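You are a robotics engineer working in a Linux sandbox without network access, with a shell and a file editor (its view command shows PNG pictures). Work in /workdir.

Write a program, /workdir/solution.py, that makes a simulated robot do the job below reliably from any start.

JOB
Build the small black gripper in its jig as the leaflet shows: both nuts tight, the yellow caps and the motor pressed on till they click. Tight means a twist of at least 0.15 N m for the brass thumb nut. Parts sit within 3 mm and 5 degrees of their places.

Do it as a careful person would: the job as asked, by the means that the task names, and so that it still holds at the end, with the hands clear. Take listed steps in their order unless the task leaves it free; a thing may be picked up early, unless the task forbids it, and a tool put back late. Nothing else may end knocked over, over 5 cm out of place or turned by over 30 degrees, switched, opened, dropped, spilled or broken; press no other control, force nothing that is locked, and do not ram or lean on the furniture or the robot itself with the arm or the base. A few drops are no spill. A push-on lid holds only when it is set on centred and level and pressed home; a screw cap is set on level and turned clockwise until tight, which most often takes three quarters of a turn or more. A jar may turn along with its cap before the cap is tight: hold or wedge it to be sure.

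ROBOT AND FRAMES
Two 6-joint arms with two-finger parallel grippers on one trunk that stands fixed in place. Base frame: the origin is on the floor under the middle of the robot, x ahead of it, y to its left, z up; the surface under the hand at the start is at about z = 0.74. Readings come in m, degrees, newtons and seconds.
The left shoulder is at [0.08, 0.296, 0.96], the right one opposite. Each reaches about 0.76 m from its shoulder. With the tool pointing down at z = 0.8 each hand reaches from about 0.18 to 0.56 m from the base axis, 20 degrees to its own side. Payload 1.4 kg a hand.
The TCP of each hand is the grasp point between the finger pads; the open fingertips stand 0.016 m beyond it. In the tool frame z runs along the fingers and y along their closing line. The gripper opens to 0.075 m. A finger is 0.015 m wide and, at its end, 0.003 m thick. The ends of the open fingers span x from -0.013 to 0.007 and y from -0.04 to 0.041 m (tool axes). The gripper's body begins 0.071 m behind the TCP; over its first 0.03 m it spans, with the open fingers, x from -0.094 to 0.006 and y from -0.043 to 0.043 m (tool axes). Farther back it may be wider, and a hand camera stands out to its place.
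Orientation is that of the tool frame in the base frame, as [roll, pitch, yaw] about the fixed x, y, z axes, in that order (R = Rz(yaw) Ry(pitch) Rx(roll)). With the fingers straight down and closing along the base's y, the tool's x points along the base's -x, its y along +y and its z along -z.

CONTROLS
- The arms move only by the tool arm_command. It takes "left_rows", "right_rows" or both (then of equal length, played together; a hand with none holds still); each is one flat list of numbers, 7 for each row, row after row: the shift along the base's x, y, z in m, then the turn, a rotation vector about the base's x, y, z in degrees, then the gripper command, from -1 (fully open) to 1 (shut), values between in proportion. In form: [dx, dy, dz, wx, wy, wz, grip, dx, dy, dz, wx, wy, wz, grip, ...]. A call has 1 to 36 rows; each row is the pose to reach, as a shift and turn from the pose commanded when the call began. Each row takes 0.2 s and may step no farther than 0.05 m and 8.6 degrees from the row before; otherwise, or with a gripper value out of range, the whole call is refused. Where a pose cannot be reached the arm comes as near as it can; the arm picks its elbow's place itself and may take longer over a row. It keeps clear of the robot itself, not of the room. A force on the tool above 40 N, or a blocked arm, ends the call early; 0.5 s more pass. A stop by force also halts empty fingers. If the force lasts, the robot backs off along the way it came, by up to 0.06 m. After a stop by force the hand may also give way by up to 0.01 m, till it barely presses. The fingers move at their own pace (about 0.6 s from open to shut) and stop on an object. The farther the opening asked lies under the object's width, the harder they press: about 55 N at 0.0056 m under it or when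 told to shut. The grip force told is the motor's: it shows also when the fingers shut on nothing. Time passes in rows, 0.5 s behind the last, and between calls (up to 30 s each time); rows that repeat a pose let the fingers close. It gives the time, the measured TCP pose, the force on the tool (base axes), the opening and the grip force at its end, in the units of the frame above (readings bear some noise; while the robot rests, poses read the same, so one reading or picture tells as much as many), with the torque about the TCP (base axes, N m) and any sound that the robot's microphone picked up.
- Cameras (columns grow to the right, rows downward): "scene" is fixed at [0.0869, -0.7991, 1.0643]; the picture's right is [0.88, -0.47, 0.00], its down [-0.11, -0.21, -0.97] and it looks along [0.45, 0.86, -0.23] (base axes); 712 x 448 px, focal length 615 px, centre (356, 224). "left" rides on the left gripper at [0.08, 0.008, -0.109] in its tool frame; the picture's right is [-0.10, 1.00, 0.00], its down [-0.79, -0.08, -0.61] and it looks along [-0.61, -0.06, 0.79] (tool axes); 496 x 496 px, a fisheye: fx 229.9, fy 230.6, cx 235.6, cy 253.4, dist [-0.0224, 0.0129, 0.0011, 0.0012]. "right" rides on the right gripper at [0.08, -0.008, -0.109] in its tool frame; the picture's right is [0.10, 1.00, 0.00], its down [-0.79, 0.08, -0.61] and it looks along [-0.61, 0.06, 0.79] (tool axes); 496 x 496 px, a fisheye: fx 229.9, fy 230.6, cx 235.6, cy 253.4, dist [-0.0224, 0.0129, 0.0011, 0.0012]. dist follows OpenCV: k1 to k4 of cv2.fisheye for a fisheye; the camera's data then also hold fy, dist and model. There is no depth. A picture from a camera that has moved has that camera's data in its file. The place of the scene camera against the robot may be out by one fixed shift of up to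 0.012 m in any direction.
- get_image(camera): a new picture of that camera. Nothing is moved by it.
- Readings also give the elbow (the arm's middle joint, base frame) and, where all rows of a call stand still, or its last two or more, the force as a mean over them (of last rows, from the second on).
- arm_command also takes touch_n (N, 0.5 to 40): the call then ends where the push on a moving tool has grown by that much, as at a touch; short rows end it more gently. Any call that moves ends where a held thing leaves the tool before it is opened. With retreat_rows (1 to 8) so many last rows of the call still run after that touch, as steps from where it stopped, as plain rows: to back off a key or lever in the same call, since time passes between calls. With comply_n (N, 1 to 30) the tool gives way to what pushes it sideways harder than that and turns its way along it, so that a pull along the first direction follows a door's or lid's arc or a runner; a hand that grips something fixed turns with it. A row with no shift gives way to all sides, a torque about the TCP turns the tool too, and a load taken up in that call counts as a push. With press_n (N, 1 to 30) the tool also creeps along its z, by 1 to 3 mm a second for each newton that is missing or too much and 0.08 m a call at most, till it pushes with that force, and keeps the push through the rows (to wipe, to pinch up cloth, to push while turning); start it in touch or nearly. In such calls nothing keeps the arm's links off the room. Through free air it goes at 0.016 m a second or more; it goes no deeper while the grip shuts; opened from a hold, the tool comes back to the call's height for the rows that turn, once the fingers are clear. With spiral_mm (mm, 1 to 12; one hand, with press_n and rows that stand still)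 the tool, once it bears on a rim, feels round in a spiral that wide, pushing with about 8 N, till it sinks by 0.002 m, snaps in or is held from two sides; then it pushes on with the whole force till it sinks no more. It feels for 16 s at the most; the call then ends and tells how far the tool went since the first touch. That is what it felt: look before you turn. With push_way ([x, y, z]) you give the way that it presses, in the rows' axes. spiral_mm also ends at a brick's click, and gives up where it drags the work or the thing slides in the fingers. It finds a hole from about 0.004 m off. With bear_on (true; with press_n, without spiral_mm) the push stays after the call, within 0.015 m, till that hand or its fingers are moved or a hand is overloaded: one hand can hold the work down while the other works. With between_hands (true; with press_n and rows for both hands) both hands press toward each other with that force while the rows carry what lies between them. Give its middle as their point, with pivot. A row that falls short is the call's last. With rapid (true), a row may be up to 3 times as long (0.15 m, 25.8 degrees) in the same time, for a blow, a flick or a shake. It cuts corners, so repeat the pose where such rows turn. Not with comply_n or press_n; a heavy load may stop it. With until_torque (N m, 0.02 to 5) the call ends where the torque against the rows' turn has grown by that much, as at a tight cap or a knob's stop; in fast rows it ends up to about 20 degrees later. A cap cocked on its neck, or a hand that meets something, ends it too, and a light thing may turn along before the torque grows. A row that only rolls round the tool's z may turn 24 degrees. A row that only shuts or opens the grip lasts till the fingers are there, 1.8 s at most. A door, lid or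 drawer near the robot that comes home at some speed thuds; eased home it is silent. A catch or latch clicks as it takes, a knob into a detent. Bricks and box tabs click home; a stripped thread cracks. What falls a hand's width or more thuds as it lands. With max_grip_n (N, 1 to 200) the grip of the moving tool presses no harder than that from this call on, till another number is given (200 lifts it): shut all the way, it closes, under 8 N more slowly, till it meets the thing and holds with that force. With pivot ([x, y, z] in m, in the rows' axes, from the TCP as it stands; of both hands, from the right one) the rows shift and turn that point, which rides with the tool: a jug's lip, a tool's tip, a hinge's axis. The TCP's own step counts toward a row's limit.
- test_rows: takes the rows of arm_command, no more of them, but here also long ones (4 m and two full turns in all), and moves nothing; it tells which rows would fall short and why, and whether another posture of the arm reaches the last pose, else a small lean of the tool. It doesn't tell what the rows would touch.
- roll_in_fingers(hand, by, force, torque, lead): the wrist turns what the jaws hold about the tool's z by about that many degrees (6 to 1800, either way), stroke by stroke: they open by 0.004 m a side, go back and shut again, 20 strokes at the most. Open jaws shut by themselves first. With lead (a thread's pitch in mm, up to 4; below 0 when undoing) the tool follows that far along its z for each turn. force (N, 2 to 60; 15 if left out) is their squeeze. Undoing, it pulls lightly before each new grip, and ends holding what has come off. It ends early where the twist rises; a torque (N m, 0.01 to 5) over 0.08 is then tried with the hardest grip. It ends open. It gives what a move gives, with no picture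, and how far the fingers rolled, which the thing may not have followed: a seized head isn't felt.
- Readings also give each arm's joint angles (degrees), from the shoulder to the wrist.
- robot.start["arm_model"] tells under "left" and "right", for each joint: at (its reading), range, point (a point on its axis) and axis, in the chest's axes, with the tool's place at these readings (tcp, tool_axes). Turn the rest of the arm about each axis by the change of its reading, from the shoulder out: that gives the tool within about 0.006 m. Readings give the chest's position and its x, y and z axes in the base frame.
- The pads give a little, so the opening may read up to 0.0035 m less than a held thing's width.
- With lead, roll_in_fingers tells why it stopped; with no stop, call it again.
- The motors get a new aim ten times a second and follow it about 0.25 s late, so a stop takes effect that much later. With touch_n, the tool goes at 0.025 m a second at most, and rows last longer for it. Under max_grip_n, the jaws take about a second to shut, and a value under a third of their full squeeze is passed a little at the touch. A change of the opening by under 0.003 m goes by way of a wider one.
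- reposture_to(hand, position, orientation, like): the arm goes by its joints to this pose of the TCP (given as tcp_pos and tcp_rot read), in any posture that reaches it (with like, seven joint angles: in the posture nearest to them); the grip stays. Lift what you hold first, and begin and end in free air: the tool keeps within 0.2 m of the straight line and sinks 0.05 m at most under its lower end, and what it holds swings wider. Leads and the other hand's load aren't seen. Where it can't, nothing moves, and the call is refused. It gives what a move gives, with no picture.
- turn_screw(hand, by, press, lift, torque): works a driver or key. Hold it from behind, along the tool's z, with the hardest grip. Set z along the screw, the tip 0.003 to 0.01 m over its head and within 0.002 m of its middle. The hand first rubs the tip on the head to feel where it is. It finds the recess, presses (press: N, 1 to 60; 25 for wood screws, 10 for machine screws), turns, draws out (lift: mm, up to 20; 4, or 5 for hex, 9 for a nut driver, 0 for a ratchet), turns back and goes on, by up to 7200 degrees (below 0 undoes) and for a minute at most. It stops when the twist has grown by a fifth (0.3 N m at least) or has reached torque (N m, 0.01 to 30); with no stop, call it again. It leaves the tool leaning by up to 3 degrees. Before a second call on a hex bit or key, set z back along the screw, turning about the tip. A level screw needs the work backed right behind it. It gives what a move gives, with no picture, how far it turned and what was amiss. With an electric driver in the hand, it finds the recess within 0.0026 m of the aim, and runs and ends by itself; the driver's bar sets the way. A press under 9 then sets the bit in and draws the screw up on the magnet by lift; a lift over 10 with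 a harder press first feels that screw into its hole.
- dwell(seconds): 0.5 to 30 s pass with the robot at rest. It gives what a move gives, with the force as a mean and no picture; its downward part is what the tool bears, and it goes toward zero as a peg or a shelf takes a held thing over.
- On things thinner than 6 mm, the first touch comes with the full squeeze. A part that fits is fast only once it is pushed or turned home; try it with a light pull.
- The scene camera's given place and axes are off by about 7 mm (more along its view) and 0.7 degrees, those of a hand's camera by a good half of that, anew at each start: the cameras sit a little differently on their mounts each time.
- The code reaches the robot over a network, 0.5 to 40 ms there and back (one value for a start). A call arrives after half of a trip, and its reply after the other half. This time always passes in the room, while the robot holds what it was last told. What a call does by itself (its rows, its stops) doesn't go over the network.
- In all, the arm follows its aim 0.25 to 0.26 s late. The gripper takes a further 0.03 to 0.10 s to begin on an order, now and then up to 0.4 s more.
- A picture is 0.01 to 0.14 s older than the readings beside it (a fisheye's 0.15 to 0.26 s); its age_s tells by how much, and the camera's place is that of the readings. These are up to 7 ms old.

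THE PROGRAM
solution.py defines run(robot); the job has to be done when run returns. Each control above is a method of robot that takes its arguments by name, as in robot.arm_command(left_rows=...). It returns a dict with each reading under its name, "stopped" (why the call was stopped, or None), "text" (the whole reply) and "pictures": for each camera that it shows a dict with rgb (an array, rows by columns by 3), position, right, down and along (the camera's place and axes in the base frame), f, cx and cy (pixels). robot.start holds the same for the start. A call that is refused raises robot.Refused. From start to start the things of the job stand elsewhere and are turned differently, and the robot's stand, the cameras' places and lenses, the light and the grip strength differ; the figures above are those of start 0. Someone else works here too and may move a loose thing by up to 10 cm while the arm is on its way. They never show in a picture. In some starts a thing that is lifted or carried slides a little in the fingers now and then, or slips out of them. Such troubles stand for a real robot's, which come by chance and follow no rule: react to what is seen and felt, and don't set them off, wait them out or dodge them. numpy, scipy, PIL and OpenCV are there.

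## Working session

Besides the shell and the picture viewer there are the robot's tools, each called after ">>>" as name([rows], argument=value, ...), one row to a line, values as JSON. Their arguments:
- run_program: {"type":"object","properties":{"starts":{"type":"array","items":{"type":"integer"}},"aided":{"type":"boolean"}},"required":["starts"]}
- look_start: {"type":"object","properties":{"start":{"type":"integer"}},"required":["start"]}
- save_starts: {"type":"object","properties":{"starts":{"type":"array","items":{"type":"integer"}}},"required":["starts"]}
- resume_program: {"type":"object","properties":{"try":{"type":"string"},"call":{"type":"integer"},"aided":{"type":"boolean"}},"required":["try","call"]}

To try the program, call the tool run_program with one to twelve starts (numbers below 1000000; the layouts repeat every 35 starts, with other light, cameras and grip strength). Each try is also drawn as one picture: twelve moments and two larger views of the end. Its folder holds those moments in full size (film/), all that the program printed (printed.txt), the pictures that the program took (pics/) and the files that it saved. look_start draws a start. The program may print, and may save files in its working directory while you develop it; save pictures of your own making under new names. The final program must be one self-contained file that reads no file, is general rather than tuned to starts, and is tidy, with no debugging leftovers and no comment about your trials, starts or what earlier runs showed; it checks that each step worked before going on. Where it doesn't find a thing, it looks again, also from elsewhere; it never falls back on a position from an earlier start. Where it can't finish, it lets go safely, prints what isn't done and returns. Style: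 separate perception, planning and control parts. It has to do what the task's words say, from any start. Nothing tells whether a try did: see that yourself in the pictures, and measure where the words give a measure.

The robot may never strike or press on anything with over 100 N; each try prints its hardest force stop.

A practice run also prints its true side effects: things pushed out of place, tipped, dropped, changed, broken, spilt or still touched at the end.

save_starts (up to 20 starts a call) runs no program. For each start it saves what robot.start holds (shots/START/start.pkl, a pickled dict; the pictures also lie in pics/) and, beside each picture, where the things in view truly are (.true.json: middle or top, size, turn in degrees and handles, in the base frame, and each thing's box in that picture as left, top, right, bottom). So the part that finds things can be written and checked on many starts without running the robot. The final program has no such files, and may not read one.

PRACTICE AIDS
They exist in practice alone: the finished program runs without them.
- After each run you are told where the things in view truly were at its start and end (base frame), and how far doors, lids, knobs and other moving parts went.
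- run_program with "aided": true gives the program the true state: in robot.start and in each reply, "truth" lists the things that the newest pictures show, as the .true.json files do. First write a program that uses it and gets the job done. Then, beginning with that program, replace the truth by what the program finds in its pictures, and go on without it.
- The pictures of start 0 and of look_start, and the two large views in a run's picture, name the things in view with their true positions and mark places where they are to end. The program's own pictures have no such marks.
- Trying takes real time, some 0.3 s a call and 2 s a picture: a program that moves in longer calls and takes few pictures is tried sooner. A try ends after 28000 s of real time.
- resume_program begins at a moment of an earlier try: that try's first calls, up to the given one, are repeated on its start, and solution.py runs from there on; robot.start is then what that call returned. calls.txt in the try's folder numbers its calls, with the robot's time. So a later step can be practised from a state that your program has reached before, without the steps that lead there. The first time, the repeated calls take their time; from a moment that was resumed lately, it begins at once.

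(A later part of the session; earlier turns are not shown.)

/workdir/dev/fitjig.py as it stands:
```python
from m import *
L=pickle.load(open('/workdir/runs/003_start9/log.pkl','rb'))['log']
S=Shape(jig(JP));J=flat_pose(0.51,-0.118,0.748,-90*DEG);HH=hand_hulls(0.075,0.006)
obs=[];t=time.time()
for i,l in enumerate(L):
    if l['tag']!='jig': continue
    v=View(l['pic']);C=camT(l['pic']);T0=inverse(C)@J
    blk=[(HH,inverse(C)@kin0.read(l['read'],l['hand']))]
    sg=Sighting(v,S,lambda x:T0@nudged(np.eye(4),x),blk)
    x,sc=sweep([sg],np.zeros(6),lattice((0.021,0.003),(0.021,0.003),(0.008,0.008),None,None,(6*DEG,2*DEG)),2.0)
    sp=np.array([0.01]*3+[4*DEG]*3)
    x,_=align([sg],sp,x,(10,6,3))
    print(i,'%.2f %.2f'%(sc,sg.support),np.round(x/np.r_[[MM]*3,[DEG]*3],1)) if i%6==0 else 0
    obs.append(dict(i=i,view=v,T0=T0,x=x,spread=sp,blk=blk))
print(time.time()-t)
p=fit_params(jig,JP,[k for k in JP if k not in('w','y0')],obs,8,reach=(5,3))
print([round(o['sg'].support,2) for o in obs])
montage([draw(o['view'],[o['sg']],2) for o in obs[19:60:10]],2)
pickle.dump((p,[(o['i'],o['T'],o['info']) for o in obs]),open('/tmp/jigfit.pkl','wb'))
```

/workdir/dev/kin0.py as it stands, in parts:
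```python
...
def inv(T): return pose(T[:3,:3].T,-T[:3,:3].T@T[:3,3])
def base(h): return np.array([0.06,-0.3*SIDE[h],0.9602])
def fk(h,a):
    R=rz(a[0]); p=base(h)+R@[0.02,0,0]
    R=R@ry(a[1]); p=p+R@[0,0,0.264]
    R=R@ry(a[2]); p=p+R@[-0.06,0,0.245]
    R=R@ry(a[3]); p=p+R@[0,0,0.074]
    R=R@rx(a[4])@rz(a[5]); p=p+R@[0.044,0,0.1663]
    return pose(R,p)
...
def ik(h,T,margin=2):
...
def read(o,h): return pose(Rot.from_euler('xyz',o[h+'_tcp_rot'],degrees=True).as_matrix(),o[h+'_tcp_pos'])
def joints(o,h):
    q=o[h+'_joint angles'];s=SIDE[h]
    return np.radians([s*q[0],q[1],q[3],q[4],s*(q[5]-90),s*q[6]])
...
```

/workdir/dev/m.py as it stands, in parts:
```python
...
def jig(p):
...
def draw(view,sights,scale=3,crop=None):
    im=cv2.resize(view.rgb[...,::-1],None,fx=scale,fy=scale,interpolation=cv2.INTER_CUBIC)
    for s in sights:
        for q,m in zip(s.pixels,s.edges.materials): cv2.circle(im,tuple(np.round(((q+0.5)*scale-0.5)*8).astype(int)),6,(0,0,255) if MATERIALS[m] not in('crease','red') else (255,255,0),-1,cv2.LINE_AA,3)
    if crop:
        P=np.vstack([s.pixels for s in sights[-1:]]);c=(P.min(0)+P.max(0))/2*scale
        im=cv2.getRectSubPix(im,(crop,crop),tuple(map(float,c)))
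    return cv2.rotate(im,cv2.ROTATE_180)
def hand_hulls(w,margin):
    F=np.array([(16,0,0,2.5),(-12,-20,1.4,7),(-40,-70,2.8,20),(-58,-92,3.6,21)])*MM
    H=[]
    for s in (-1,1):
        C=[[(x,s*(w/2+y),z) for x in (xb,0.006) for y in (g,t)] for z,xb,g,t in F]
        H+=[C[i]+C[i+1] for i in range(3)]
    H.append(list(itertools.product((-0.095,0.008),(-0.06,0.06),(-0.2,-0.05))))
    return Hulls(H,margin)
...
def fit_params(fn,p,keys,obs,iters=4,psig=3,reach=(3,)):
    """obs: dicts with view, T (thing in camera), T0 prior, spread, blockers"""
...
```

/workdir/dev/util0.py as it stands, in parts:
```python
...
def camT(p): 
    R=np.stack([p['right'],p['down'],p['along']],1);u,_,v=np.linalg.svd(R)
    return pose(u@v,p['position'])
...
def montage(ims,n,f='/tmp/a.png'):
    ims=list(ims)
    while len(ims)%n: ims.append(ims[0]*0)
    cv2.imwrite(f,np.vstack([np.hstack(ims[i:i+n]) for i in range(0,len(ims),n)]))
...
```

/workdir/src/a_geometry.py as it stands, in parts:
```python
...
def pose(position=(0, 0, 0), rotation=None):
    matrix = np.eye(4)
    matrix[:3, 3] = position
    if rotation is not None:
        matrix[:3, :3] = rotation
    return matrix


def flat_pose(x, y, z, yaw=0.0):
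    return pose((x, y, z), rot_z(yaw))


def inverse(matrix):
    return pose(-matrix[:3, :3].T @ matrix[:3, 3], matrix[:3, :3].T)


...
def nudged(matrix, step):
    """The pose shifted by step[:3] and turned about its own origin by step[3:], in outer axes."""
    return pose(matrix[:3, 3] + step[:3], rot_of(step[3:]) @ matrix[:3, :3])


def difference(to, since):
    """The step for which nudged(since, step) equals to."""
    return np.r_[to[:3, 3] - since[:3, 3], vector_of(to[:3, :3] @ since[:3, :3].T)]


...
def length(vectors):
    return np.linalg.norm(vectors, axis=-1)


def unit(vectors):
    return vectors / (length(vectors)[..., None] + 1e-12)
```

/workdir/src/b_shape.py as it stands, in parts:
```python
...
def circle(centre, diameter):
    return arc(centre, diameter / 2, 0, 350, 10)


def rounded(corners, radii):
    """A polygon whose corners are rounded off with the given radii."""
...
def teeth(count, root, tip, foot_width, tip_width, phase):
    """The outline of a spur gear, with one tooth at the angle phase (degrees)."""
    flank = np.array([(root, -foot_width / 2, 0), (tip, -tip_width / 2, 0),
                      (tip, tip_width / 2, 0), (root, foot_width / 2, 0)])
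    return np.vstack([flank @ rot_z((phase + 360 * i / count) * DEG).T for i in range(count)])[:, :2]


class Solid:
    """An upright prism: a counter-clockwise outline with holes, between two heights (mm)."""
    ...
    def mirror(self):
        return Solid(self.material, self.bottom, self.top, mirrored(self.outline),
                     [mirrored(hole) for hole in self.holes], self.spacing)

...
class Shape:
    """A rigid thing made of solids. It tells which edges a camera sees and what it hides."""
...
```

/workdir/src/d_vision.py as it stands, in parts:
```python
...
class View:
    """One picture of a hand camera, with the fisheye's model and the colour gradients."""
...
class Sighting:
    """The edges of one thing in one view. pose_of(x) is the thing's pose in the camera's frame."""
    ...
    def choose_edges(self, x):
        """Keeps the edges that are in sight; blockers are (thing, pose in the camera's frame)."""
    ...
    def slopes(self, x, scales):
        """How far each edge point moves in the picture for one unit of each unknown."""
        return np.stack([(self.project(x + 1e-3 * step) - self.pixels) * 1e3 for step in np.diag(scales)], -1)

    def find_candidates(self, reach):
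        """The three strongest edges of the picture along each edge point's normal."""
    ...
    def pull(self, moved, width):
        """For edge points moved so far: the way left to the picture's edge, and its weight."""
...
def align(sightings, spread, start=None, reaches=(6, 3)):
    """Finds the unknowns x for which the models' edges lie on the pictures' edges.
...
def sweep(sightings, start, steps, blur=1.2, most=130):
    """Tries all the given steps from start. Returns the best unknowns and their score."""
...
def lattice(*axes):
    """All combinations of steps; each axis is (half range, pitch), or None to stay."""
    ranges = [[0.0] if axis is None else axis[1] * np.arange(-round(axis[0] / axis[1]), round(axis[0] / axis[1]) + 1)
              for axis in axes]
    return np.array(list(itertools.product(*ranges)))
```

View /tmp/a.png

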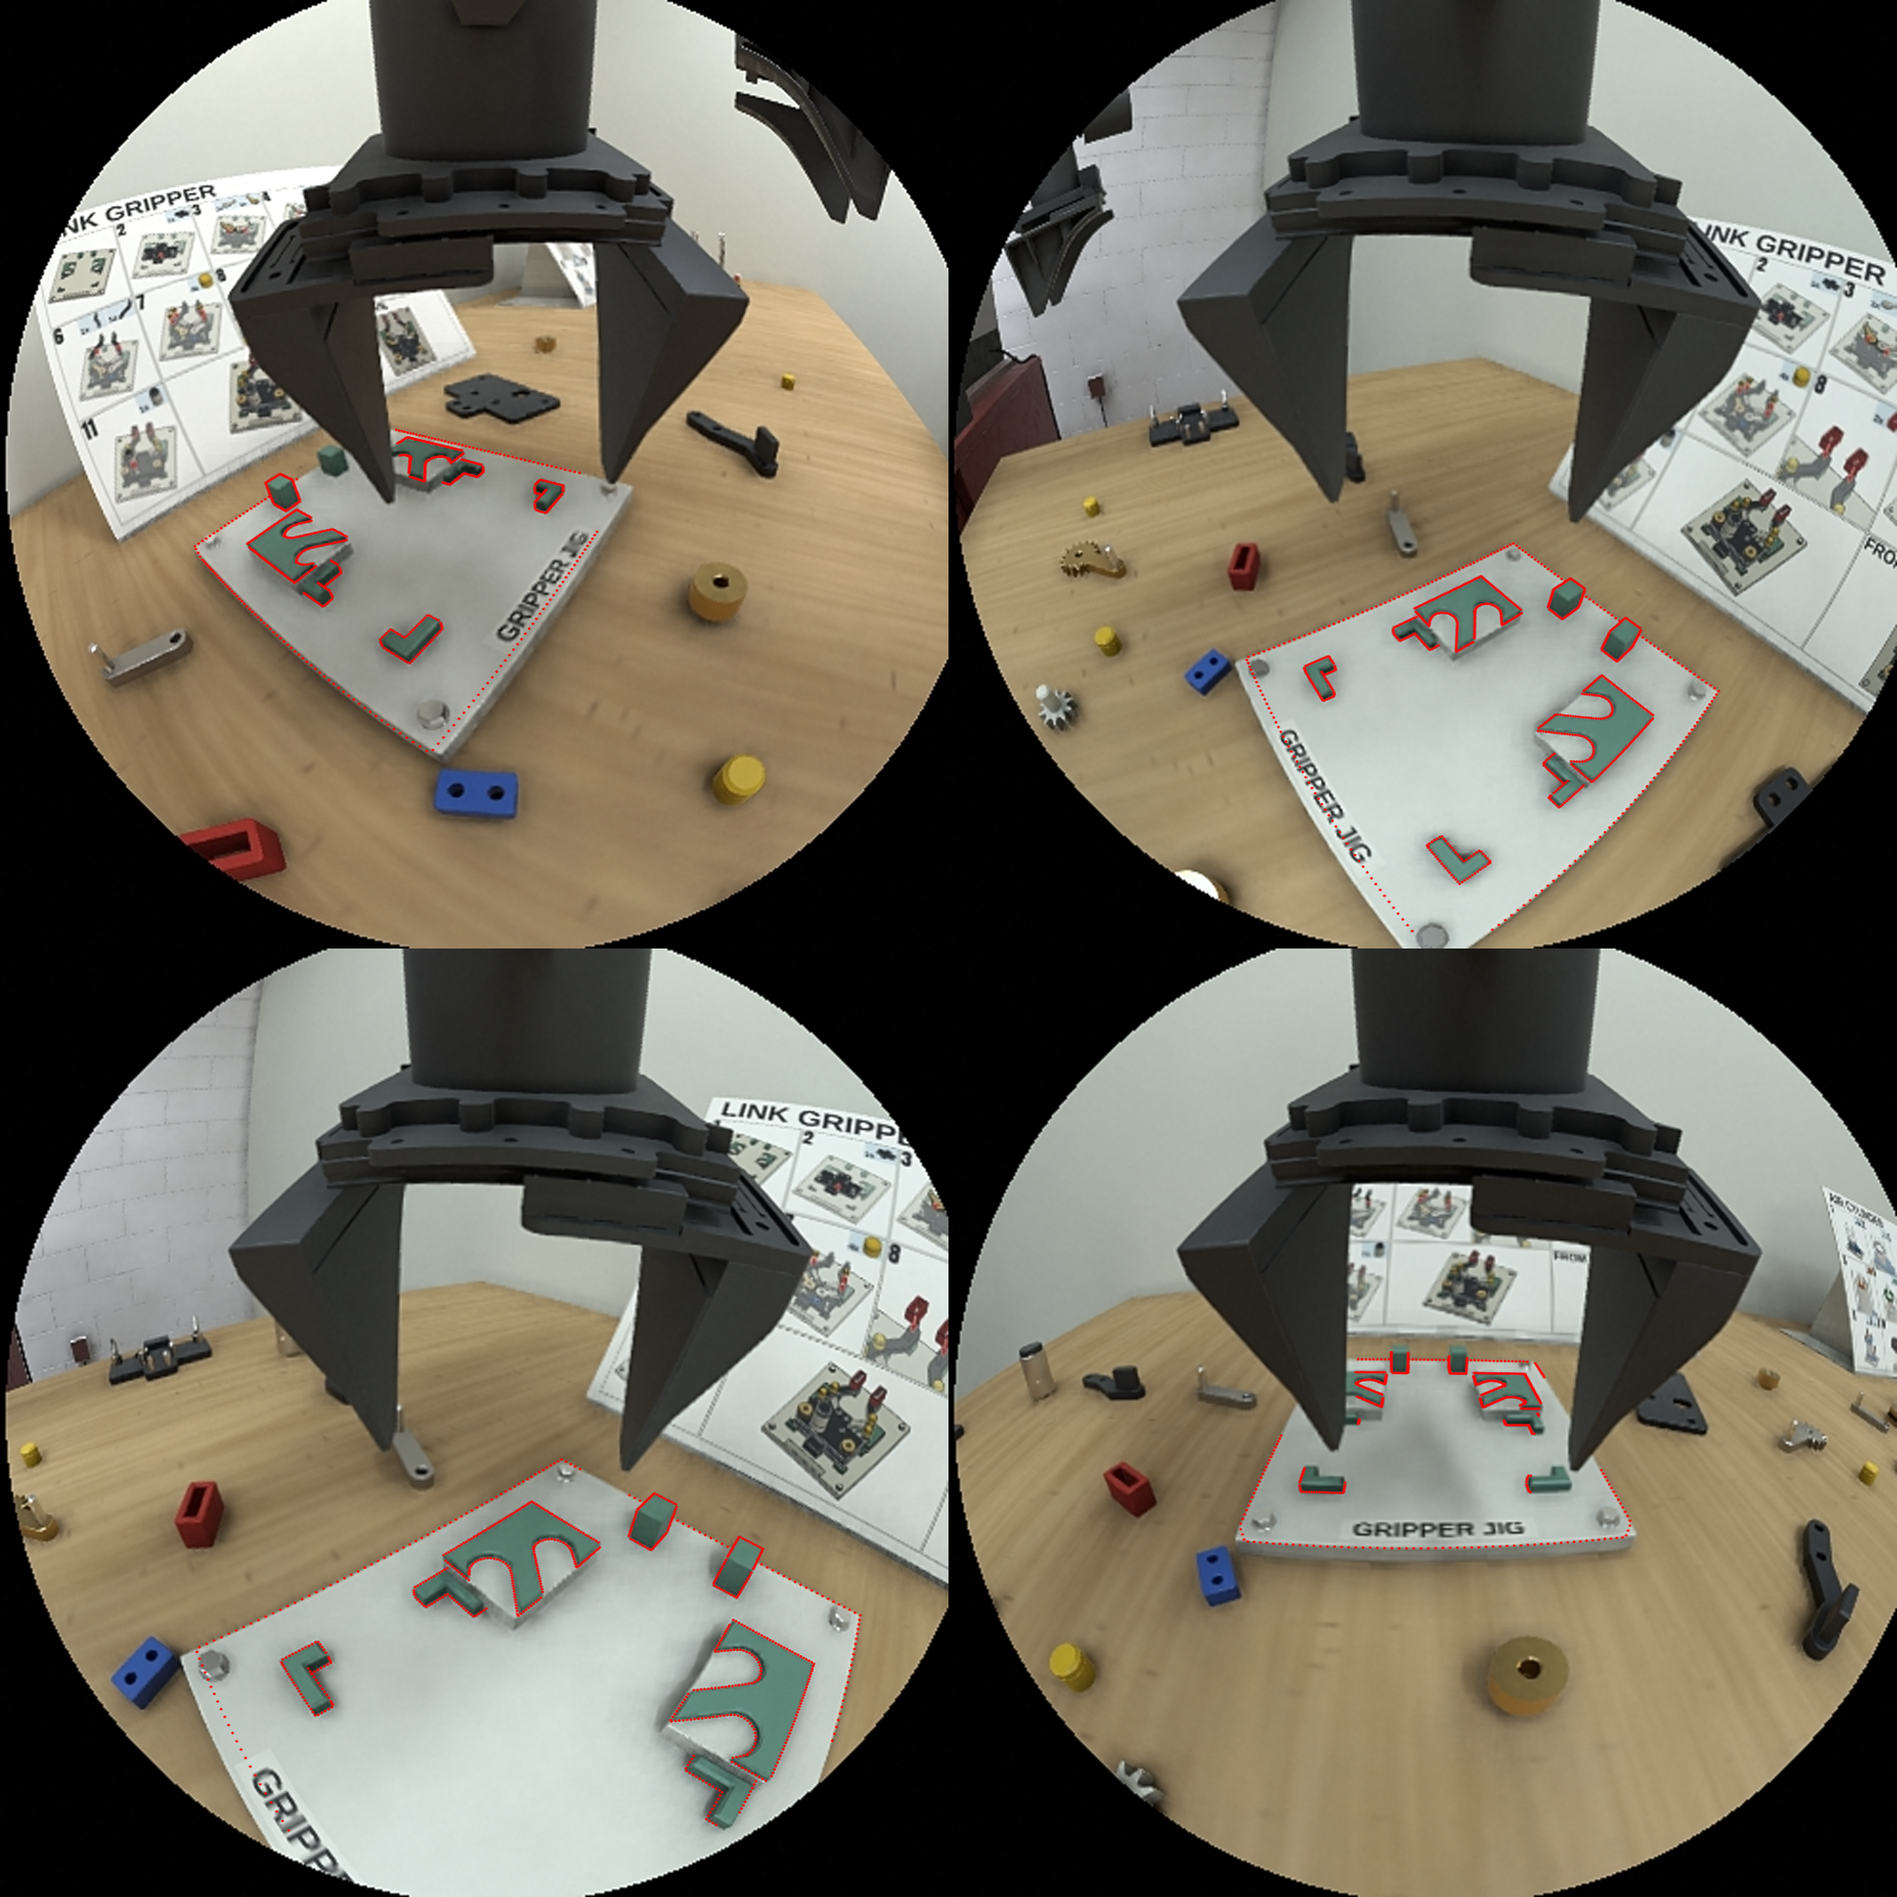

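```bash
cd /workdir/dev; python3 - <<'EOF'
import re
s=open('m.py').read()
s=re.sub(r"JP=dict\(.*\)","JP=dict(t=9,w=84,y0=-77,y1=117.4,lx=55.5,ly=-38.5,ly2=16.7,lt=6.3,lh=4.7,lxi=42,lye=-31,lye2=7,ph=15.4,px0=15,px1=26.6,py0=90.7,py1=106.3,bh=8,gh=10,bx0=29,bx1=63.7,by0=22,by1=68.8,ang=40,sr=7.3,s1x=48.1,s1y=29.7,s2x=40,s2y=53.6)",s)
open('m.py','w').write(s)
s=open('fitjig.py').read().replace("0.51,-0.118","0.528,-0.118").replace("'y0')","'ly')").replace("if i%6==0","if i%20==0")
open('fitjig.py','w').write(s)
EOF
python3 fitjig.py | sed 's/np.float64//g' | tail -3
cat > fitkin.py <<'EOF'
from m import *
from scipy.optimize import least_squares
np.set_printoptions(precision=2,suppress=True,linewidth=200)
L=pickle.load(open('/workdir/runs/003_start9/log.pkl','rb'))['log']
p,obs=pickle.load(open('/tmp/jigfit.pkl','rb'))
U=np.r_[[MM]*3,[DEG]*3]
def chain(h,a):
    P=[];A=[];R=np.eye(3);p=kin0.base(h)
    for ax,f,d in ((2,rot_z,(0.02,0,0)),(1,rot_y,(0,0,.264)),(1,rot_y,(-.06,0,.245)),(1,rot_y,(0,0,.074)),(0,rot_x,(0,0,0)),(2,rot_z,(0,0,0.07))):
        P.append(p);A.append(R[:,ax]);R=R@f(a[len(P)-1]);p=p+R@d
    P.append(p);P=np.array(P);C=[P[1],(P[1]+P[2])/2,(P[2]+P[3])/2,P[4],P[5],P[6]];m=[0,1.2,0.9,0.45,0.35,0.7]
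    return np.array([sum(np.cross(C[k]-P[j],[0,0,-9.81*m[k]])@A[j] for k in range(j,6)) for j in range(6)])
for h in HANDS:
    O=[(L[i],T,info) for i,T,info in obs if L[i]['hand']==h]
    M=np.mean([inverse(kin0.read(l['read'],h))@camT(l['pic']) for l in L if l['hand']==h],0);u,_,v=np.linalg.svd(M[:3,:3]);M[:3,:3]=u@v
    d1=np.array([difference(kin0.read(l['read'],h),kin0.fk(h,kin0.joints(l['read'],h)))/U for l in L if l['hand']==h])
    d2=np.array([difference(camT(l['pic'])@inverse(M),kin0.fk(h,kin0.joints(l['read'],h)))/U for l in L if l['hand']==h])
    print(h,'tcp-fk',d1.mean(0),d1.std(0),'cam-fk',d2.std(0),'cam-tcp',(d1-d2).std(0));print(repr(M[:3]*1000))
    A=[kin0.ik(h,camT(l['pic'])@inverse(M),-5) for l,_,_ in O];G=[chain(h,a) for a in A]
    def res(x,raw=False):
        J=nudged(flat_pose(0.528,-0.118,0.749,-90*DEG),x[:6]*U);r=[]
        for (l,T,info),a,g in zip(O,A,G):
            T=T.copy();T[:3,3]*=1+x[18]/100
            pred=kin0.fk(h,a+x[6:12]*DEG+g*x[19:25]*DEG+(a-np.mean(A,0))*x[25:31]/100)
            r.append(difference(J@inverse(T)@inverse(nudged(M,x[12:18]*U)),pred)/U)
        return np.array(r) if raw else np.r_[(np.array(r)/[.4,.4,.4,.15,.15,.15]).ravel(),x/sig]
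    e=1e-4
    for name,sig in (('offs',[50,50,2,e,e,.5]+[5]*6+[4]*3+[.5]*3+[2]+[e]*12),('offs+sag',[50,50,2,e,e,.5]+[5]*6+[4]*3+[.5]*3+[2]+[.3,.3,.3,3,3,3]+[e]*6),('+base+tool',[50,50,20,5,5,5]+[5]*6+[20]*3+[5]*3+[2]+[.3,.3,.3,3,3,3]+[e]*6),('+gain',[50,50,2,e,e,.5]+[5]*6+[4]*3+[.5]*3+[2]+[.3,.3,.3,3,3,3]+[3]*6)):
        sig=np.array(sig);s=least_squares(res,np.zeros(31),loss='soft_l1',x_scale=sig);x=s.x
        print(name,'rms',1.48*np.median(abs(res(x,True)),0));print('   jig',x[:6],'off',x[6:12],'mount',x[12:18],'scale',x[18].round(2),'sag',x[19:25],'gain',x[25:])
EOF
python3 fitkin.py
```

```text
7 support 0.837 step 0.05
t=9.32(0.08) y0=-76.17(0.04) y1=117.49(0.11) lx=55.58(0.03) ly2=16.78(0.06) lt=6.26(0.04) lh=4.74(0.06) lxi=41.95(0.04) lye=-30.88(0.05) lye2=7.09(0.06) ph=15.30(0.08) px0=15.14(0.04) px1=26.67(0.04) py0=90.84(0.09) py1=106.45(0.11) bh=7.92(0.04) gh=9.88(0.05) bx0=28.88(0.03) bx1=63.75(0.03) by0=22.13(0.07) by1=68.90(0.07) ang=40.24(0.16) sr=7.33(0.02) s1x=48.16(0.04) s1y=29.82(0.06) s2x=39.88(0.05) s2y=53.68(0.07)
[(0.86), (0.79), (0.85), (0.88), (0.8), (0.82), (0.86), (0.88), (0.83), (0.84), (0.83), (0.79), (0.83), (0.79), (0.84), (0.87), (0.83), (0.84), (0.85), (0.83), (0.87), (0.78), (0.85), (0.86), (0.82), (0.85), (0.86), (0.81), (0.87), (0.84), (0.77), (0.87), (0.86), (0.85), (0.84), (0.84), (0.81), (0.85), (0.78), (0.8), (0.84), (0.86), (0.85), (0.87), (0.84), (0.74), (0.86), (0.89), (0.83), (0.86), (0.78), (0.85), (0.87), (0.87), (0.82), (0.87)]
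left tcp-fk [-0.06 -0.03 -0.23  0.    0.01 -0.  ] [0.24 0.26 0.27 0.04 0.05 0.05] cam-fk [0.28 0.33 0.27 0.03 0.05 0.04] cam-tcp [0.27 0.26 0.16 0.02 0.03 0.03]
array([[ -97.83, -787.06, -609.07,   80.39],
       [ 995.2 ,  -77.58,  -59.6 ,    7.94],
       [  -0.34, -611.98,  790.87, -109.55]])
offs rms [1.18 0.72 0.57 0.15 0.14 0.16]
   jig [ 6.9   5.05  4.44 -0.    0.   -0.01] off [-0.62 -0.43  0.03 -1.65 -1.87  2.32] mount [ 8.61  1.85 -0.61 -0.29  0.35 -0.04] scale 0.59 sag [-0. -0.  0.  0.  0. -0.] gain [-0. -0.  0. -0. -0. -0.]
offs+sag rms [1.1  0.9  0.79 0.16 0.12 0.16]
   jig [ 7.46  4.33  1.34 -0.    0.   -0.  ] off [-0.63  0.78 -1.55 -1.87 -1.89  2.29] mount [ 8.26  1.79  0.24 -0.3   0.27 -0.03] scale 0.37 sag [ 0.   -0.06  0.27  0.    0.61  0.  ] gain [-0. -0.  0.  0. -0. -0.]
+base+tool rms [0.91 0.81 0.45 0.15 0.1  0.16]
   jig [ 3.94  6.71 -0.44  0.06  0.95  0.15] off [-0.46 -0.23 -0.9  -1.39 -1.31  1.37] mount [ 7.59  3.49 -0.3  -0.35  0.28  0.68] scale 0.25 sag [ 0.    0.02  0.19  0.13  0.9  -0.  ] gain [-0. -0.  0.  0. -0. -0.]
+gain rms [1.26 0.7  0.59 0.15 0.1  0.18]
   jig [ 7.52  4.17  0.61 -0.    0.   -0.01] off [-0.61 -1.02 -0.52 -2.49 -1.87  2.31] mount [ 6.74  1.79 -0.87 -0.28  0.24 -0.03] scale -0.6 sag [-0.    0.14 -0.02  0.84 -0.17  0.  ] gain [-1.57 -1.2   0.58  1.61 -0.74 -0.  ]
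right tcp-fk [ 0.02 -0.01 -0.16  0.   -0.01  0.  ] [0.24 0.25 0.3  0.05 0.05 0.05] cam-fk [0.34 0.33 0.32 0.04 0.05 0.04] cam-tcp [0.29 0.26 0.19 0.03 0.04 0.03]
array([[  97.07, -787.02, -609.24,   80.22],
       [ 995.28,   76.52,   59.73,   -8.12],
       [  -0.39, -612.17,  790.73, -110.08]])
offs rms [0.41 1.19 0.67 0.21 0.14 0.13]
   jig [ 7.25  1.97 -2.07  0.    0.   -0.06] off [-0.37 -0.13  0.79 -2.77 -1.27 -4.44] mount [-1.    2.87  4.69 -0.09 -0.07 -0.1 ] scale 1.52 sag [0. 0. 0. 0. 0. 0.] gain [-0.  0. -0. -0. -0. -0.]
offs+sag rms [0.44 0.82 0.62 0.2  0.12 0.13]
   jig [ 5.71  1.56  1.12  0.    0.   -0.05] off [-0.37 -2.01  2.09 -2.2  -1.29 -4.45] mount [-0.75  2.91  7.18 -0.04 -0.23 -0.1 ] scale 1.47 sag [ 0.    0.11 -0.25  0.72  1.19  0.  ] gain [-0.  0.  0. -0.  0. -0.]
+base+tool rms [0.39 0.86 0.54 0.16 0.11 0.13]
   jig [  7.32 -11.66  -7.29   0.16   1.05  -1.76] off [-2.09 -0.81  2.04 -2.28 -1.78 -2.9 ] mount [-1.19 -0.3   7.34 -0.04 -0.24 -1.56] scale 1.26 sag [-0.    0.09 -0.25  0.65  1.47  0.  ] gain [-0.  0.  0. -0. -0. -0.]
+gain rms [0.36 0.67 0.42 0.2  0.11 0.16]
   jig [ 7.61  1.92  0.15  0.    0.   -0.05] off [-0.4   0.15 -0.25 -2.13 -1.29 -4.49] mount [-1.3   2.88  6.67 -0.07 -0.21 -0.1 ] scale 1.12 sag [ 0.   -0.04  0.09  0.44  1.2   0.  ] gain [-1.02  1.55  0.69  0.25  0.07 -0.03]
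```

```bash
cd /workdir/dev; cat > fitkin2.py <<'EOF'
exec(open('fitkin.py').read().split("for h in HANDS")[0])
for h in HANDS:
    O=[(L[i],T,info) for i,T,info in obs if L[i]['hand']==h];I=[i for i,T,info in obs if L[i]['hand']==h]
    M=np.mean([inverse(kin0.read(l['read'],h))@camT(l['pic']) for l in L if l['hand']==h],0);u,_,v=np.linalg.svd(M[:3,:3]);M[:3,:3]=u@v
    Dn=[np.sign(kin0.joints(L[i]['read'],h)-kin0.joints(L[i-1]['read'],h)) for i in I]
    for src in ('cam','tcp','joints'):
      A=[kin0.ik(h,camT(l['pic'])@inverse(M),-5) if src=='cam' else kin0.ik(h,kin0.read(l['read'],h),-5) if src=='tcp' else kin0.joints(l['read'],h) for l,_,_ in O];G=[chain(h,a) for a in A]
      def res(x,raw=False):
        J=nudged(flat_pose(0.528,-0.118,0.750,-90*DEG),x[:6]*U);r=[]
        for (l,T,info),a,g,dn in zip(O,A,G,Dn):
            T=T.copy();T[:3,3]*=1+x[18]/100
            pred=kin0.fk(h,a+x[6:12]*DEG+g*x[19:25]*DEG+dn*x[25:31]*DEG+np.tanh(g/0.05)*x[31:37]*DEG)
            r.append(difference(J@inverse(T)@inverse(nudged(M,x[12:18]*U)),pred)/U)
        return np.array(r) if raw else np.r_[(np.array(r)/[.4,.4,.4,.12,.12,.12]).ravel(),x/sig]
      e=1e-4
      b=[50,50,1,e,e,.5]+[.7]*3+[5]*3+[4]*3+[.5]*3+[2]+[.1,.1,.1,1,1,1]
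      for name,sig in (('back',b+[.3]*6+[e]*6),('back+g',b+[.3]*6+[e,e,e,.3,.3,e])):
        sig=np.array(sig);s=least_squares(res,np.zeros(37),x_scale=sig);x=s.x
        print(h,src,name,'rms',res(x,True).std(0))
        if src=='tcp':print('   jig',x[:6],'off',x[6:12],'mount',x[12:18],'scale',x[18].round(2),'sag',x[19:25],'back',x[25:31],x[31:])
EOF
python3 fitkin2.py
cat > intr.py <<'EOF'
from m import *
L=pickle.load(open('/workdir/runs/003_start9/log.pkl','rb'))['log']
p,obs=pickle.load(open('/tmp/jigfit.pkl','rb'));S=Shape(jig(p));HH=hand_hulls(0.075,0.006)
for h in HANDS:
    H=np.zeros((4,4));g=np.zeros(4)
    for i,T,_ in obs:
        l=L[i]
        if l['hand']!=h: continue
        v=View(l['pic']);sg=Sighting(v,S,lambda x:T@nudged(np.eye(4),x),[(HH,inverse(camT(l['pic']))@kin0.read(l['read'],h))]);x=np.zeros(6)
        sg.choose_edges(x);sg.find_candidates(4);gap,w=sg.pull(np.zeros(sg.count),0.8)
        A=np.einsum('nck,nc->nk',sg.slopes(x,np.ones(6)*.01),sg.normals);q=sg.pixels-v.centre;rad=(q*sg.normals).sum(1)
        B=np.c_[sg.normals,rad/100,rad*(length(q)/230)**2/100]
        B=B-A@np.linalg.solve((A.T*w)@A,(A.T*w)@B);H+=(B.T*w)@B;g+=(B.T*w)@gap
    print(h,'dcx dcy df% dk1%',np.linalg.solve(H,g).round(2),np.sqrt(np.diag(np.linalg.inv(H))).round(2),np.linalg.solve(H[:3,:3],g[:3]).round(2))
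EOF
python3 intr.py
```

```text
left cam back rms [0.96 1.07 2.43 0.24 0.25 0.18]
left cam back+g rms [0.95 1.06 2.42 0.23 0.25 0.18]
left tcp back rms [0.96 1.08 2.4  0.24 0.25 0.19]
   jig [ 8.1   6.14  1.58 -0.    0.    0.24] off [-0.48  1.3  -0.61 -1.86 -1.88  2.22] mount [ 6.99  1.52 -1.14 -0.37  0.19 -0.02] scale 0.01 sag [ 0.   -0.12  0.18 -0.54  1.33 -0.  ] back [-0.1  -0.12 -0.14 -0.22 -0.03 -0.04] [-0.  0. -0. -0.  0.  0.]
left tcp back+g rms [0.94 1.08 2.39 0.23 0.25 0.19]
   jig [ 8.02  6.1   1.61 -0.    0.    0.24] off [-0.49  1.29 -0.71 -1.56 -1.82  2.21] mount [ 6.8   1.55 -0.91 -0.41  0.15 -0.03] scale -0.15 sag [ 0.   -0.12  0.18 -0.38 -0.07 -0.  ] back [-0.11 -0.13 -0.15 -0.22 -0.04 -0.04] [ 0.    0.   -0.   -0.33  0.23  0.  ]
left joints back rms [0.93 1.12 2.54 0.26 0.26 0.17]
left joints back+g rms [0.92 1.11 2.53 0.25 0.26 0.17]
right cam back rms [0.39 0.62 0.71 0.15 0.12 0.16]
right cam back+g rms [0.4  0.62 0.71 0.15 0.12 0.16]
right tcp back rms [0.39 0.65 0.7  0.16 0.13 0.17]
   jig [ 7.43  3.76 -0.53  0.    0.    0.14] off [-0.27 -0.7   0.78 -2.43 -1.32 -4.53] mount [-2.13  3.17  6.14 -0.07 -0.18 -0.12] scale 0.49 sag [ 0.    0.05 -0.09  0.51  0.36  0.  ] back [-0.12 -0.02 -0.02  0.01 -0.08 -0.04] [ 0. -0.  0. -0.  0.  0.]
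right tcp back+g rms [0.39 0.65 0.69 0.15 0.13 0.17]
   jig [ 7.42  3.71 -0.53  0.    0.    0.14] off [-0.27 -0.72  0.81 -2.42 -1.32 -4.54] mount [-2.12  3.17  6.15 -0.07 -0.18 -0.12] scale 0.5 sag [ 0.    0.06 -0.09  0.54  0.13 -0.  ] back [-0.11 -0.02 -0.02  0.   -0.08 -0.04] [-0.   -0.    0.   -0.02  0.04  0.  ]
right joints back rms [0.36 0.69 0.69 0.15 0.13 0.15]
right joints back+g rms [0.36 0.69 0.69 0.14 0.13 0.15]
left dcx dcy df% dk1% [-0.7  -1.31 -0.23 -0.08] [1.43 1.43 0.24 0.15] [-0.58 -1.03 -0.25]
right dcx dcy df% dk1% [ 1.28 -1.43  0.16 -0.16] [0.67 0.83 0.15 0.07] [ 1.28 -0.39  0.18]
```

```bash
cd /workdir/dev; sed -e "s/for src in ('cam','tcp','joints')/for src in ('tcp',)/" -e "s/,('back+g',b+\[.3\]\*6+\[e,e,e,.3,.3,e\]))/,)/" -e "s/x_scale=sig)/x_scale=sig,loss='soft_l1',f_scale=2)/" fitkin2.py > fitkin3.py; cat >> fitkin3.py <<'EOF'
        r=res(x,True)
        for k in np.argsort(-length(r[:,:3]))[:4]: print(I[k],r[k],np.degrees(A[k]).round(),np.degrees(A[k]-kin0.ik(h,L[I[k]]['cmd'])))
        pickle.dump((x,M),open(f'/tmp/kin_{h}.pkl','wb'))
EOF
python3 fitkin3.py
```

```text
left tcp back rms [1.1  1.1  2.53 0.24 0.27 0.19]
   jig [ 9.67  6.43  1.05 -0.    0.    0.18] off [-0.34  0.3  -0.62 -1.88 -1.88  2.39] mount [ 7.63  1.48 -1.09 -0.26  0.22 -0.03] scale 0.34 sag [-0.   -0.02  0.1  -0.1   1.06 -0.  ] back [-0.1  -0.05 -0.06 -0.11 -0.01 -0.03] [-0.  0. -0. -0.  0.  0.]
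51 [ 4.08 -4.2  10.87 -0.8  -1.    0.16] [-39.  72.  26.  61.   2.   6.] [ 0.   -0.54  0.39 -0.38  0.39  0.35]
57 [-1.14  0.02  2.01  0.41  0.5  -0.14] [-45.  65.  28.  71.   2.   7.] [ 0.15  0.11 -0.1   0.04  0.04 -0.19]
49 [-1.01 -0.62 -1.73  0.3   0.02 -0.18] [-50.  55.  53.  42. -17. -28.] [ 0.25 -0.69  0.94 -0.67 -0.26 -0.39]
61 [ 1.54 -0.46  0.9  -0.1  -0.26  0.21] [-45.  72.  28.  73.   9.  51.] [ 0.16 -0.07  0.6  -0.3  -0.18 -0.14]
right tcp back rms [0.37 0.66 0.71 0.16 0.13 0.17]
   jig [ 7.54  3.63 -0.6   0.    0.    0.12] off [-0.3  -0.64  0.64 -2.45 -1.33 -4.53] mount [-2.15  3.15  6.13 -0.07 -0.17 -0.12] scale 0.55 sag [ 0.    0.05 -0.05  0.45  0.33 -0.  ] back [-0.11 -0.02 -0.02 -0.   -0.08 -0.04] [-0. -0.  0. -0.  0.  0.]
141 [-0.29 -0.97  3.01 -0.08  0.41  0.22] [ 14.  30.  90.  42.  -9. -26.] [-0.08  0.29 -0.23  0.25  0.02 -0.08]
162 [-0.18  1.59  0.17 -0.02  0.1  -0.08] [28. 66. 29. 78. 18. 70.] [-0.02 -0.27  0.73 -0.53 -0.32 -0.51]
147 [-0.13  1.26  0.88 -0.29 -0.14 -0.22] [16. 51. 59. 71. -1. 34.] [-0.14 -0.63  0.77 -0.49 -0.36 -0.21]
145 [-0.24  1.38 -0.13 -0.07 -0.14  0.09] [20. 53. 57. 62. 22. 67.] [ 0.02  0.11  0.56 -0.36 -0.26 -0.43]
```

```bash
cd /workdir/dev; cat > fitparts.py <<'EOF'
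exec(open('fitkin.py').read().split("for h in HANDS")[0])
KIN={h:pickle.load(open(f'/tmp/kin_{h}.pkl','rb')) for h in HANDS}
def cam(i):
    l=L[i];h=l['hand'];x,M=KIN[h];a=kin0.ik(h,kin0.read(l['read'],h),-5);dn=np.sign(kin0.joints(l['read'],h)-kin0.joints(L[i-1]['read'],h))
    T=kin0.fk(h,a+x[6:12]*DEG+chain(h,a)*x[19:25]*DEG+dn*x[25:31]*DEG);return T@nudged(M,x[12:18]*U),T
def pin(c,d,z0,z1,m='metal'): return Solid(m,z0,z1,circle(c,d),spacing=0.8)
def plate(p): return rounded([(-p['w'],p['y0']),(p['w'],p['y0']),(p['w'],p['y1']),(p['nw'],p['y1']),(p['nw'],p['y2']),(-p['nw'],p['y2']),(-p['nw'],p['y1']),(-p['w'],p['y1'])],[p['r']]*3+[0,p['r2'],p['r2'],0,p['r']])
def body(p):
    S=[Solid('black',0,p['t'],plate(p)),Solid('black',0,p['th'],box(-p['tw'],p['ty0'],p['tw'],p['ty1']))]
    R=[pin((p['gx'],0),p['d'],p['t'],p['gh']),pin((p['ix'],p['iy']),p['d'],p['t'],p['ih']),pin((p['sx'],p['sy']),p['cd'],p['t'],p['ch']),pin((p['sx'],p['sy']),p['sd'],p['ch'],p['sh'])]
    return S+R+[s.mirror() for s in R]+[pin((p['px'],p['py']),p['pd'],p['t'],p['ph']),pin((p['ax'],p['ay']),p['ad'],p['t'],p['ah']),pin((p['bx'],p['ay']),p['ad'],p['t'],p['ah'])]
def cover(p): return [Solid('black',0,p['t'],plate(p),[circle((s*p[a],p[b]),p[d]) for s in(-1,1) for a,b,d in(('gx','gy','gd'),('ix','iy','id'),('sx','sy','sd'))]+[circle((p['px'],p['py']),p['pd'])])]
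def idler(p): return [Solid('metal',0,p['t'],np.vstack([arc((0,0),p['r'],90,270),arc((p['L'],0),p['r'],-90,90)]),[circle((0,0),p['hd'])]),pin((p['L'],0),p['d'],p['t'],p['h'])]
def gear(p):
    g=teeth(16,p['root'],p['tip'],p['fw'],p['tw'],p['ph']);a=np.arctan2(g[:,1],g[:,0])%(2*np.pi);g=g[np.argsort(a)];g=g[(g[:,0]<0)|(abs(g[:,1])>7)]
    return [Solid('metal',0,p['t'],np.vstack([g,[(12,-p['r'])],arc((p['L'],0),p['r'],-90,90),[(12,p['r'])]]),[circle((0,0),p['hd'])]),pin((p['L'],0),p['d'],p['t'],p['h'])]
def pinion(p): return [Solid('white',0,p['t'],teeth(10,p['root'],p['tip'],p['fw'],p['tw'],p['ph']),spacing=0.8),pin((0,0),p['d'],p['t'],p['h'],'white')]
def finger(p):
    P=np.array([(0,0),(p['x1'],p['y1']),(p['x2'],p['y2']),(p['x3'],p['y3'])]);d=unit(np.diff(P,axis=0));an=np.arctan2(d[:,1],d[:,0])/DEG;n=np.c_[d[:,1],-d[:,0]];r=[p['r0'],p['r1'],p['r2']]
    X=lambda i,s:P[i]+np.linalg.solve(n[i-1:i+1],s*np.array(r[i-1:i+1]))
    o=np.vstack([arc(P[0],r[0],an[0]+90,an[0]+270),X(1,1),X(2,1),arc(P[3],r[2],an[2]-90,an[2]+90),X(2,-1),X(1,-1)])
    return [Solid('black',0,p['t'],o,[circle(P[0],p['hd']),circle(P[1],p['hd'])]),Solid('black',p['t'],p['h'],box(p['tx0'],p['ty0'],p['tx1'],p['ty1']))]
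def pad(p): return [Solid('red',0,p['h'],box(-p['w'],-p['l'],p['w'],p['l'],p['r']),[box(p['x0'],p['y0'],p['x1'],p['y1'])])]
def sensor(p): return [Solid('blue',0,p['h'],box(-p['l'],-p['w'],p['l'],p['w'],p['r']),[circle((p['x0'],p['y']),p['d']),circle((p['x1'],p['y']),p['d'])],0.8)]
def cap(p): return [pin((0,0),p['d'],0,p['h'],'yellow')]
def nut(p): return [Solid('metal',0,p['h'],circle((0,0),p['d']),[circle((0,0),p['hd'])])]
def motor(p): return [pin((0,0),p['d'],0,p['h']),pin((0,0),p['d2'],p['h'],p['h2'],'black')]
PL=dict(w=55,y0=-41,y1=13,y2=33,nw=16,r=6,r2=6,gx=16,ix=8,iy=24,sx=46,sy=-31,px=-16,py=-26)
FP=dict(x1=-8,y1=24,x2=-27,y2=53,x3=-27,y3=77,r0=7,r1=6.5,r2=6.5,t=7,h=25,hd=7,tx0=-30,tx1=-24,ty0=58,ty1=79)
GP=dict(t=7,r=6.5,L=42,hd=7,d=6,h=24,root=13.3,tip=17.5,fw=3.2,tw=1,ph=0)
MODELS={'body':(body,dict(PL,t=8,th=18,tw=14,ty0=-60,ty1=-43,d=6,gh=21,ih=21,cd=12,ch=17,sd=6,sh=35,pd=5,ph=17,ax=14,bx=26,ay=-29,ad=4,ah=14),[0]),
'cover':(cover,dict(PL,t=6,gy=0,gd=8,id=8,sd=8,pd=18),[11]),'idler':(idler,dict(t=7,r=6.5,L=42,hd=7,d=6,h=24),[2,6]),
'brass':(gear,dict(GP),[1]),'steel':(gear,dict(GP),[5]),'pinion':(pinion,dict(t=7,root=7.3,tip=11.5,fw=3.2,tw=1,ph=0,d=9,h=22),[9]),
'rfinger':(finger,FP,[7]),'lfinger':(lambda p:[s.mirror() for s in finger(p)],FP,[3]),'pad':(pad,dict(h=16,w=7.5,l=15,r=2,x0=-3.5,x1=3.5,y0=-11,y1=11),[4,8]),
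'sensor':(sensor,dict(h=8,l=12,w=7,r=1.5,x0=-6,x1=6,y=0,d=5),[10]),'cap':(cap,dict(d=14,h=13),[13,15]),'nut':(nut,dict(d=24,h=16,hd=7),[14]),'motor':(motor,dict(d=24,h=45,d2=23,h2=52),[16])}
HH=hand_hulls(0.075,0.003);ims=[]
for name in sys.argv[1:]:
    fn,p,ks=MODELS[name];S=Shape(fn(p));obs=[]
    for k in ks:
        I=[i for i,l in enumerate(L) if l['tag'].startswith('%d '%k)]
        t=L[I[0]]['truth'][k] if k<16 else dict(centre=[0.595,0.235,0],yaw=0)
        P=flat_pose(*t['centre'][:2],0.74,t['yaw']*DEG)@pose(-S.middle*[1,1,0]);C=[cam(i) for i in I];V=[View(L[i]['pic']) for i in I]
        mk=lambda S:[Sighting(v,S,lambda x,c=c:inverse(c)@nudged(P,x),[(HH,inverse(c)@T)]) for v,(c,T) in zip(V,C)]
        sg=mk(S);x,sc=sweep(sg,np.zeros(6),lattice((.008,.001),(.008,.001),(.002,.002),None,None,None))
        if 'root' in p:
            r=[sweep(mk(Shape(fn(dict(p,ph=ph)))),x,lattice((.001,.0005),(.001,.0005),None,None,None,None),0.6)[1] for ph in range(0,36,2)];p['ph']=2*np.argmax(r);S=Shape(fn(p));sg=mk(S)
        x,_=align(sg,[.01,.01,.003,1e-5,1e-5,.02],x);print(name,'offset',x/U)
        for v,(c,T) in zip(V,C): obs.append(dict(view=v,T0=inverse(c)@nudged(P,x),x=np.zeros(6),spread=np.r_[[.0007]*3,[.2*DEG]*3],blk=[(HH,inverse(c)@T)]))
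    import io,contextlib;f=io.StringIO()
    with contextlib.redirect_stdout(f): p=fit_params(fn,p,[k for k in p if k not in ('gy',)],obs,8,reach=(4,3),psig=1.5)
    print('  ',*f.getvalue().split('\n')[-3:])
    for o in obs[-6::2]: ims.append(draw(o['view'],[o['sg']],int(np.clip(0.17/S.radius,3,9)),400))
montage(ims,3 if len(ims)<10 else 6)
EOF
python3 fitparts.py body cover idler brass steel pinion rfinger lfinger pad sensor cap nut motor; python3 -c "
import cv2;im=cv2.imread('/tmp/a.png');cv2.imwrite('/tmp/a.png',cv2.resize(im,None,fx=.7,fy=.7,interpolation=cv2.INTER_AREA))"
```

```text
body offset [ 8.91  5.41 -1.01  0.    0.    0.01]
   7 support 0.656 step 0.58 w=55.41(0.11) y0=-41.61(0.11) y1=12.91(0.08) y2=32.91(0.11) nw=17.09(0.08) r=6.89(0.20) r2=6.61(0.31) gx=16.32(0.06) ix=8.00(0.05) iy=24.03(0.08) sx=46.48(0.09) sy=-28.67(0.08) px=-16.47(0.10) py=-26.51(0.10) t=6.32(0.22) th=14.47(0.28) tw=14.64(0.08) ty0=-60.24(0.14) ty1=-41.86(0.30) d=5.57(0.05) gh=17.99(0.21) ih=18.10(0.22) cd=11.22(0.07) ch=14.24(0.21) sd=4.66(0.08) sh=32.58(0.21) pd=5.51(0.12) ph=12.18(0.29) ax=11.78(0.10) bx=24.13(0.10) ay=-29.11(0.09) ad=3.04(0.09) ah=11.70(0.27) 
cover offset [ 8.65 -0.36 -2.87 -0.    0.   -0.03]
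   7 support 0.764 step 0.10 w=55.35(0.12) y0=-41.29(0.12) y1=13.24(0.11) y2=33.29(0.14) nw=17.22(0.08) r=6.53(0.17) r2=6.61(0.29) gx=16.33(0.10) ix=7.98(0.11) iy=24.10(0.16) sx=45.80(0.14) sy=-27.81(0.15) px=-16.25(0.08) py=-26.31(0.12) t=4.45(0.16) gd=7.47(0.16) id=7.41(0.20) sd=6.02(0.17) pd=16.66(0.10) 
idler offset [11.1   1.23  1.38 -0.   -0.    0.6 ]
idler offset [ 9.75 -3.74 -0.53 -0.    0.   -0.4 ]
   7 support 0.558 step 0.08 t=6.84(0.11) r=6.42(0.03) L=42.10(0.10) hd=6.39(0.12) d=4.62(0.09) h=21.80(0.15) 
brass offset [ 9.77  3.37  0.59 -0.    0.    0.45]
   7 support 0.689 step 0.34 t=6.63(0.17) r=6.49(0.04) L=41.95(0.11) hd=6.64(0.12) d=5.26(0.10) h=21.44(0.24) root=13.47(0.07) tip=17.55(0.07) fw=2.93(0.12) tw=1.39(0.11) ph=17.11(0.12) 
steel offset [ 8.75 -2.19 -2.55 -0.   -0.   -0.45]
   7 support 0.821 step 0.09 t=0.42(0.14) r=6.72(0.04) L=43.87(0.10) hd=6.83(0.11) d=5.68(0.08) h=16.05(0.23) root=14.22(0.06) tip=18.11(0.06) fw=3.13(0.12) tw=1.70(0.13) ph=16.68(0.12) 
pinion offset [ 7.06  2.29  3.33  0.   -0.    0.54]
   7 support 0.752 step 0.09 t=0.40(0.31) root=8.09(0.22) tip=11.77(0.08) fw=3.14(0.15) tw=1.68(0.13) ph=-0.34(0.19) d=7.54(0.14) h=15.87(0.33) 
rfinger offset [ 9.81 -0.52 -1.16 -0.    0.    1.28]
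   7 support 0.701 step 0.05 x1=-8.08(0.14) y1=24.38(0.21) x2=-26.96(0.14) y2=51.81(0.23) x3=-26.76(0.15) y3=75.62(0.21) r0=7.56(0.07) r1=7.11(0.06) r2=7.03(0.06) t=6.39(0.34) h=21.56(0.36) hd=6.13(0.30) tx0=-29.61(0.15) tx1=-22.49(0.16) ty0=56.82(0.21) ty1=79.34(0.23) 
lfinger offset [12.1   4.58 -0.    0.   -0.   -1.53]
   7 support 0.632 step 0.40 x1=-7.75(0.25) y1=24.37(0.42) x2=-26.33(0.17) y2=51.83(0.29) x3=-25.84(0.18) y3=75.50(0.25) r0=7.48(0.08) r1=6.93(0.08) r2=6.96(0.10) t=7.05(0.19) h=23.27(0.24) hd=5.00(1.07) tx0=-32.05(0.18) tx1=-22.88(0.19) ty0=56.96(0.21) ty1=78.73(0.23) 
pad offset [10.55  3.64  5.06 -0.   -0.    0.63]
pad offset [ 8.49 -3.1  -2.93 -0.   -0.    0.79]
   7 support 0.580 step 0.01 h=14.94(0.17) w=7.43(0.03) l=14.92(0.05) r=2.29(0.17) x0=-3.32(0.06) x1=3.50(0.05) y0=-11.35(0.10) y1=11.42(0.10) 
sensor offset [ 7.64  1.87  0.97  0.   -0.   -0.23]
   7 support 0.753 step 0.24 h=4.59(0.21) l=12.17(0.06) w=6.97(0.04) r=2.12(0.22) x0=-6.16(0.09) x1=6.10(0.09) y=-0.01(0.06) d=4.81(0.08) 
cap offset [ 9.22  4.73 -1.05 -0.   -0.    0.03]
cap offset [ 7.78 -3.58 -2.77 -0.   -0.    0.11]
   7 support 0.834 step 0.01 d=13.75(0.06) h=10.64(0.21) 
nut offset [ 7.98  1.11 -0.64 -0.   -0.   -0.49]
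   7 support 0.731 step 0.05 d=23.75(0.09) h=11.73(0.26) hd=7.25(0.12) 
motor offset [13.56  9.45  0.68  0.    0.    0.25]
   7 support 0.586 step 0.08 d=25.30(0.07) h=42.63(0.16) d2=23.99(0.08) h2=47.42(0.16) 
```

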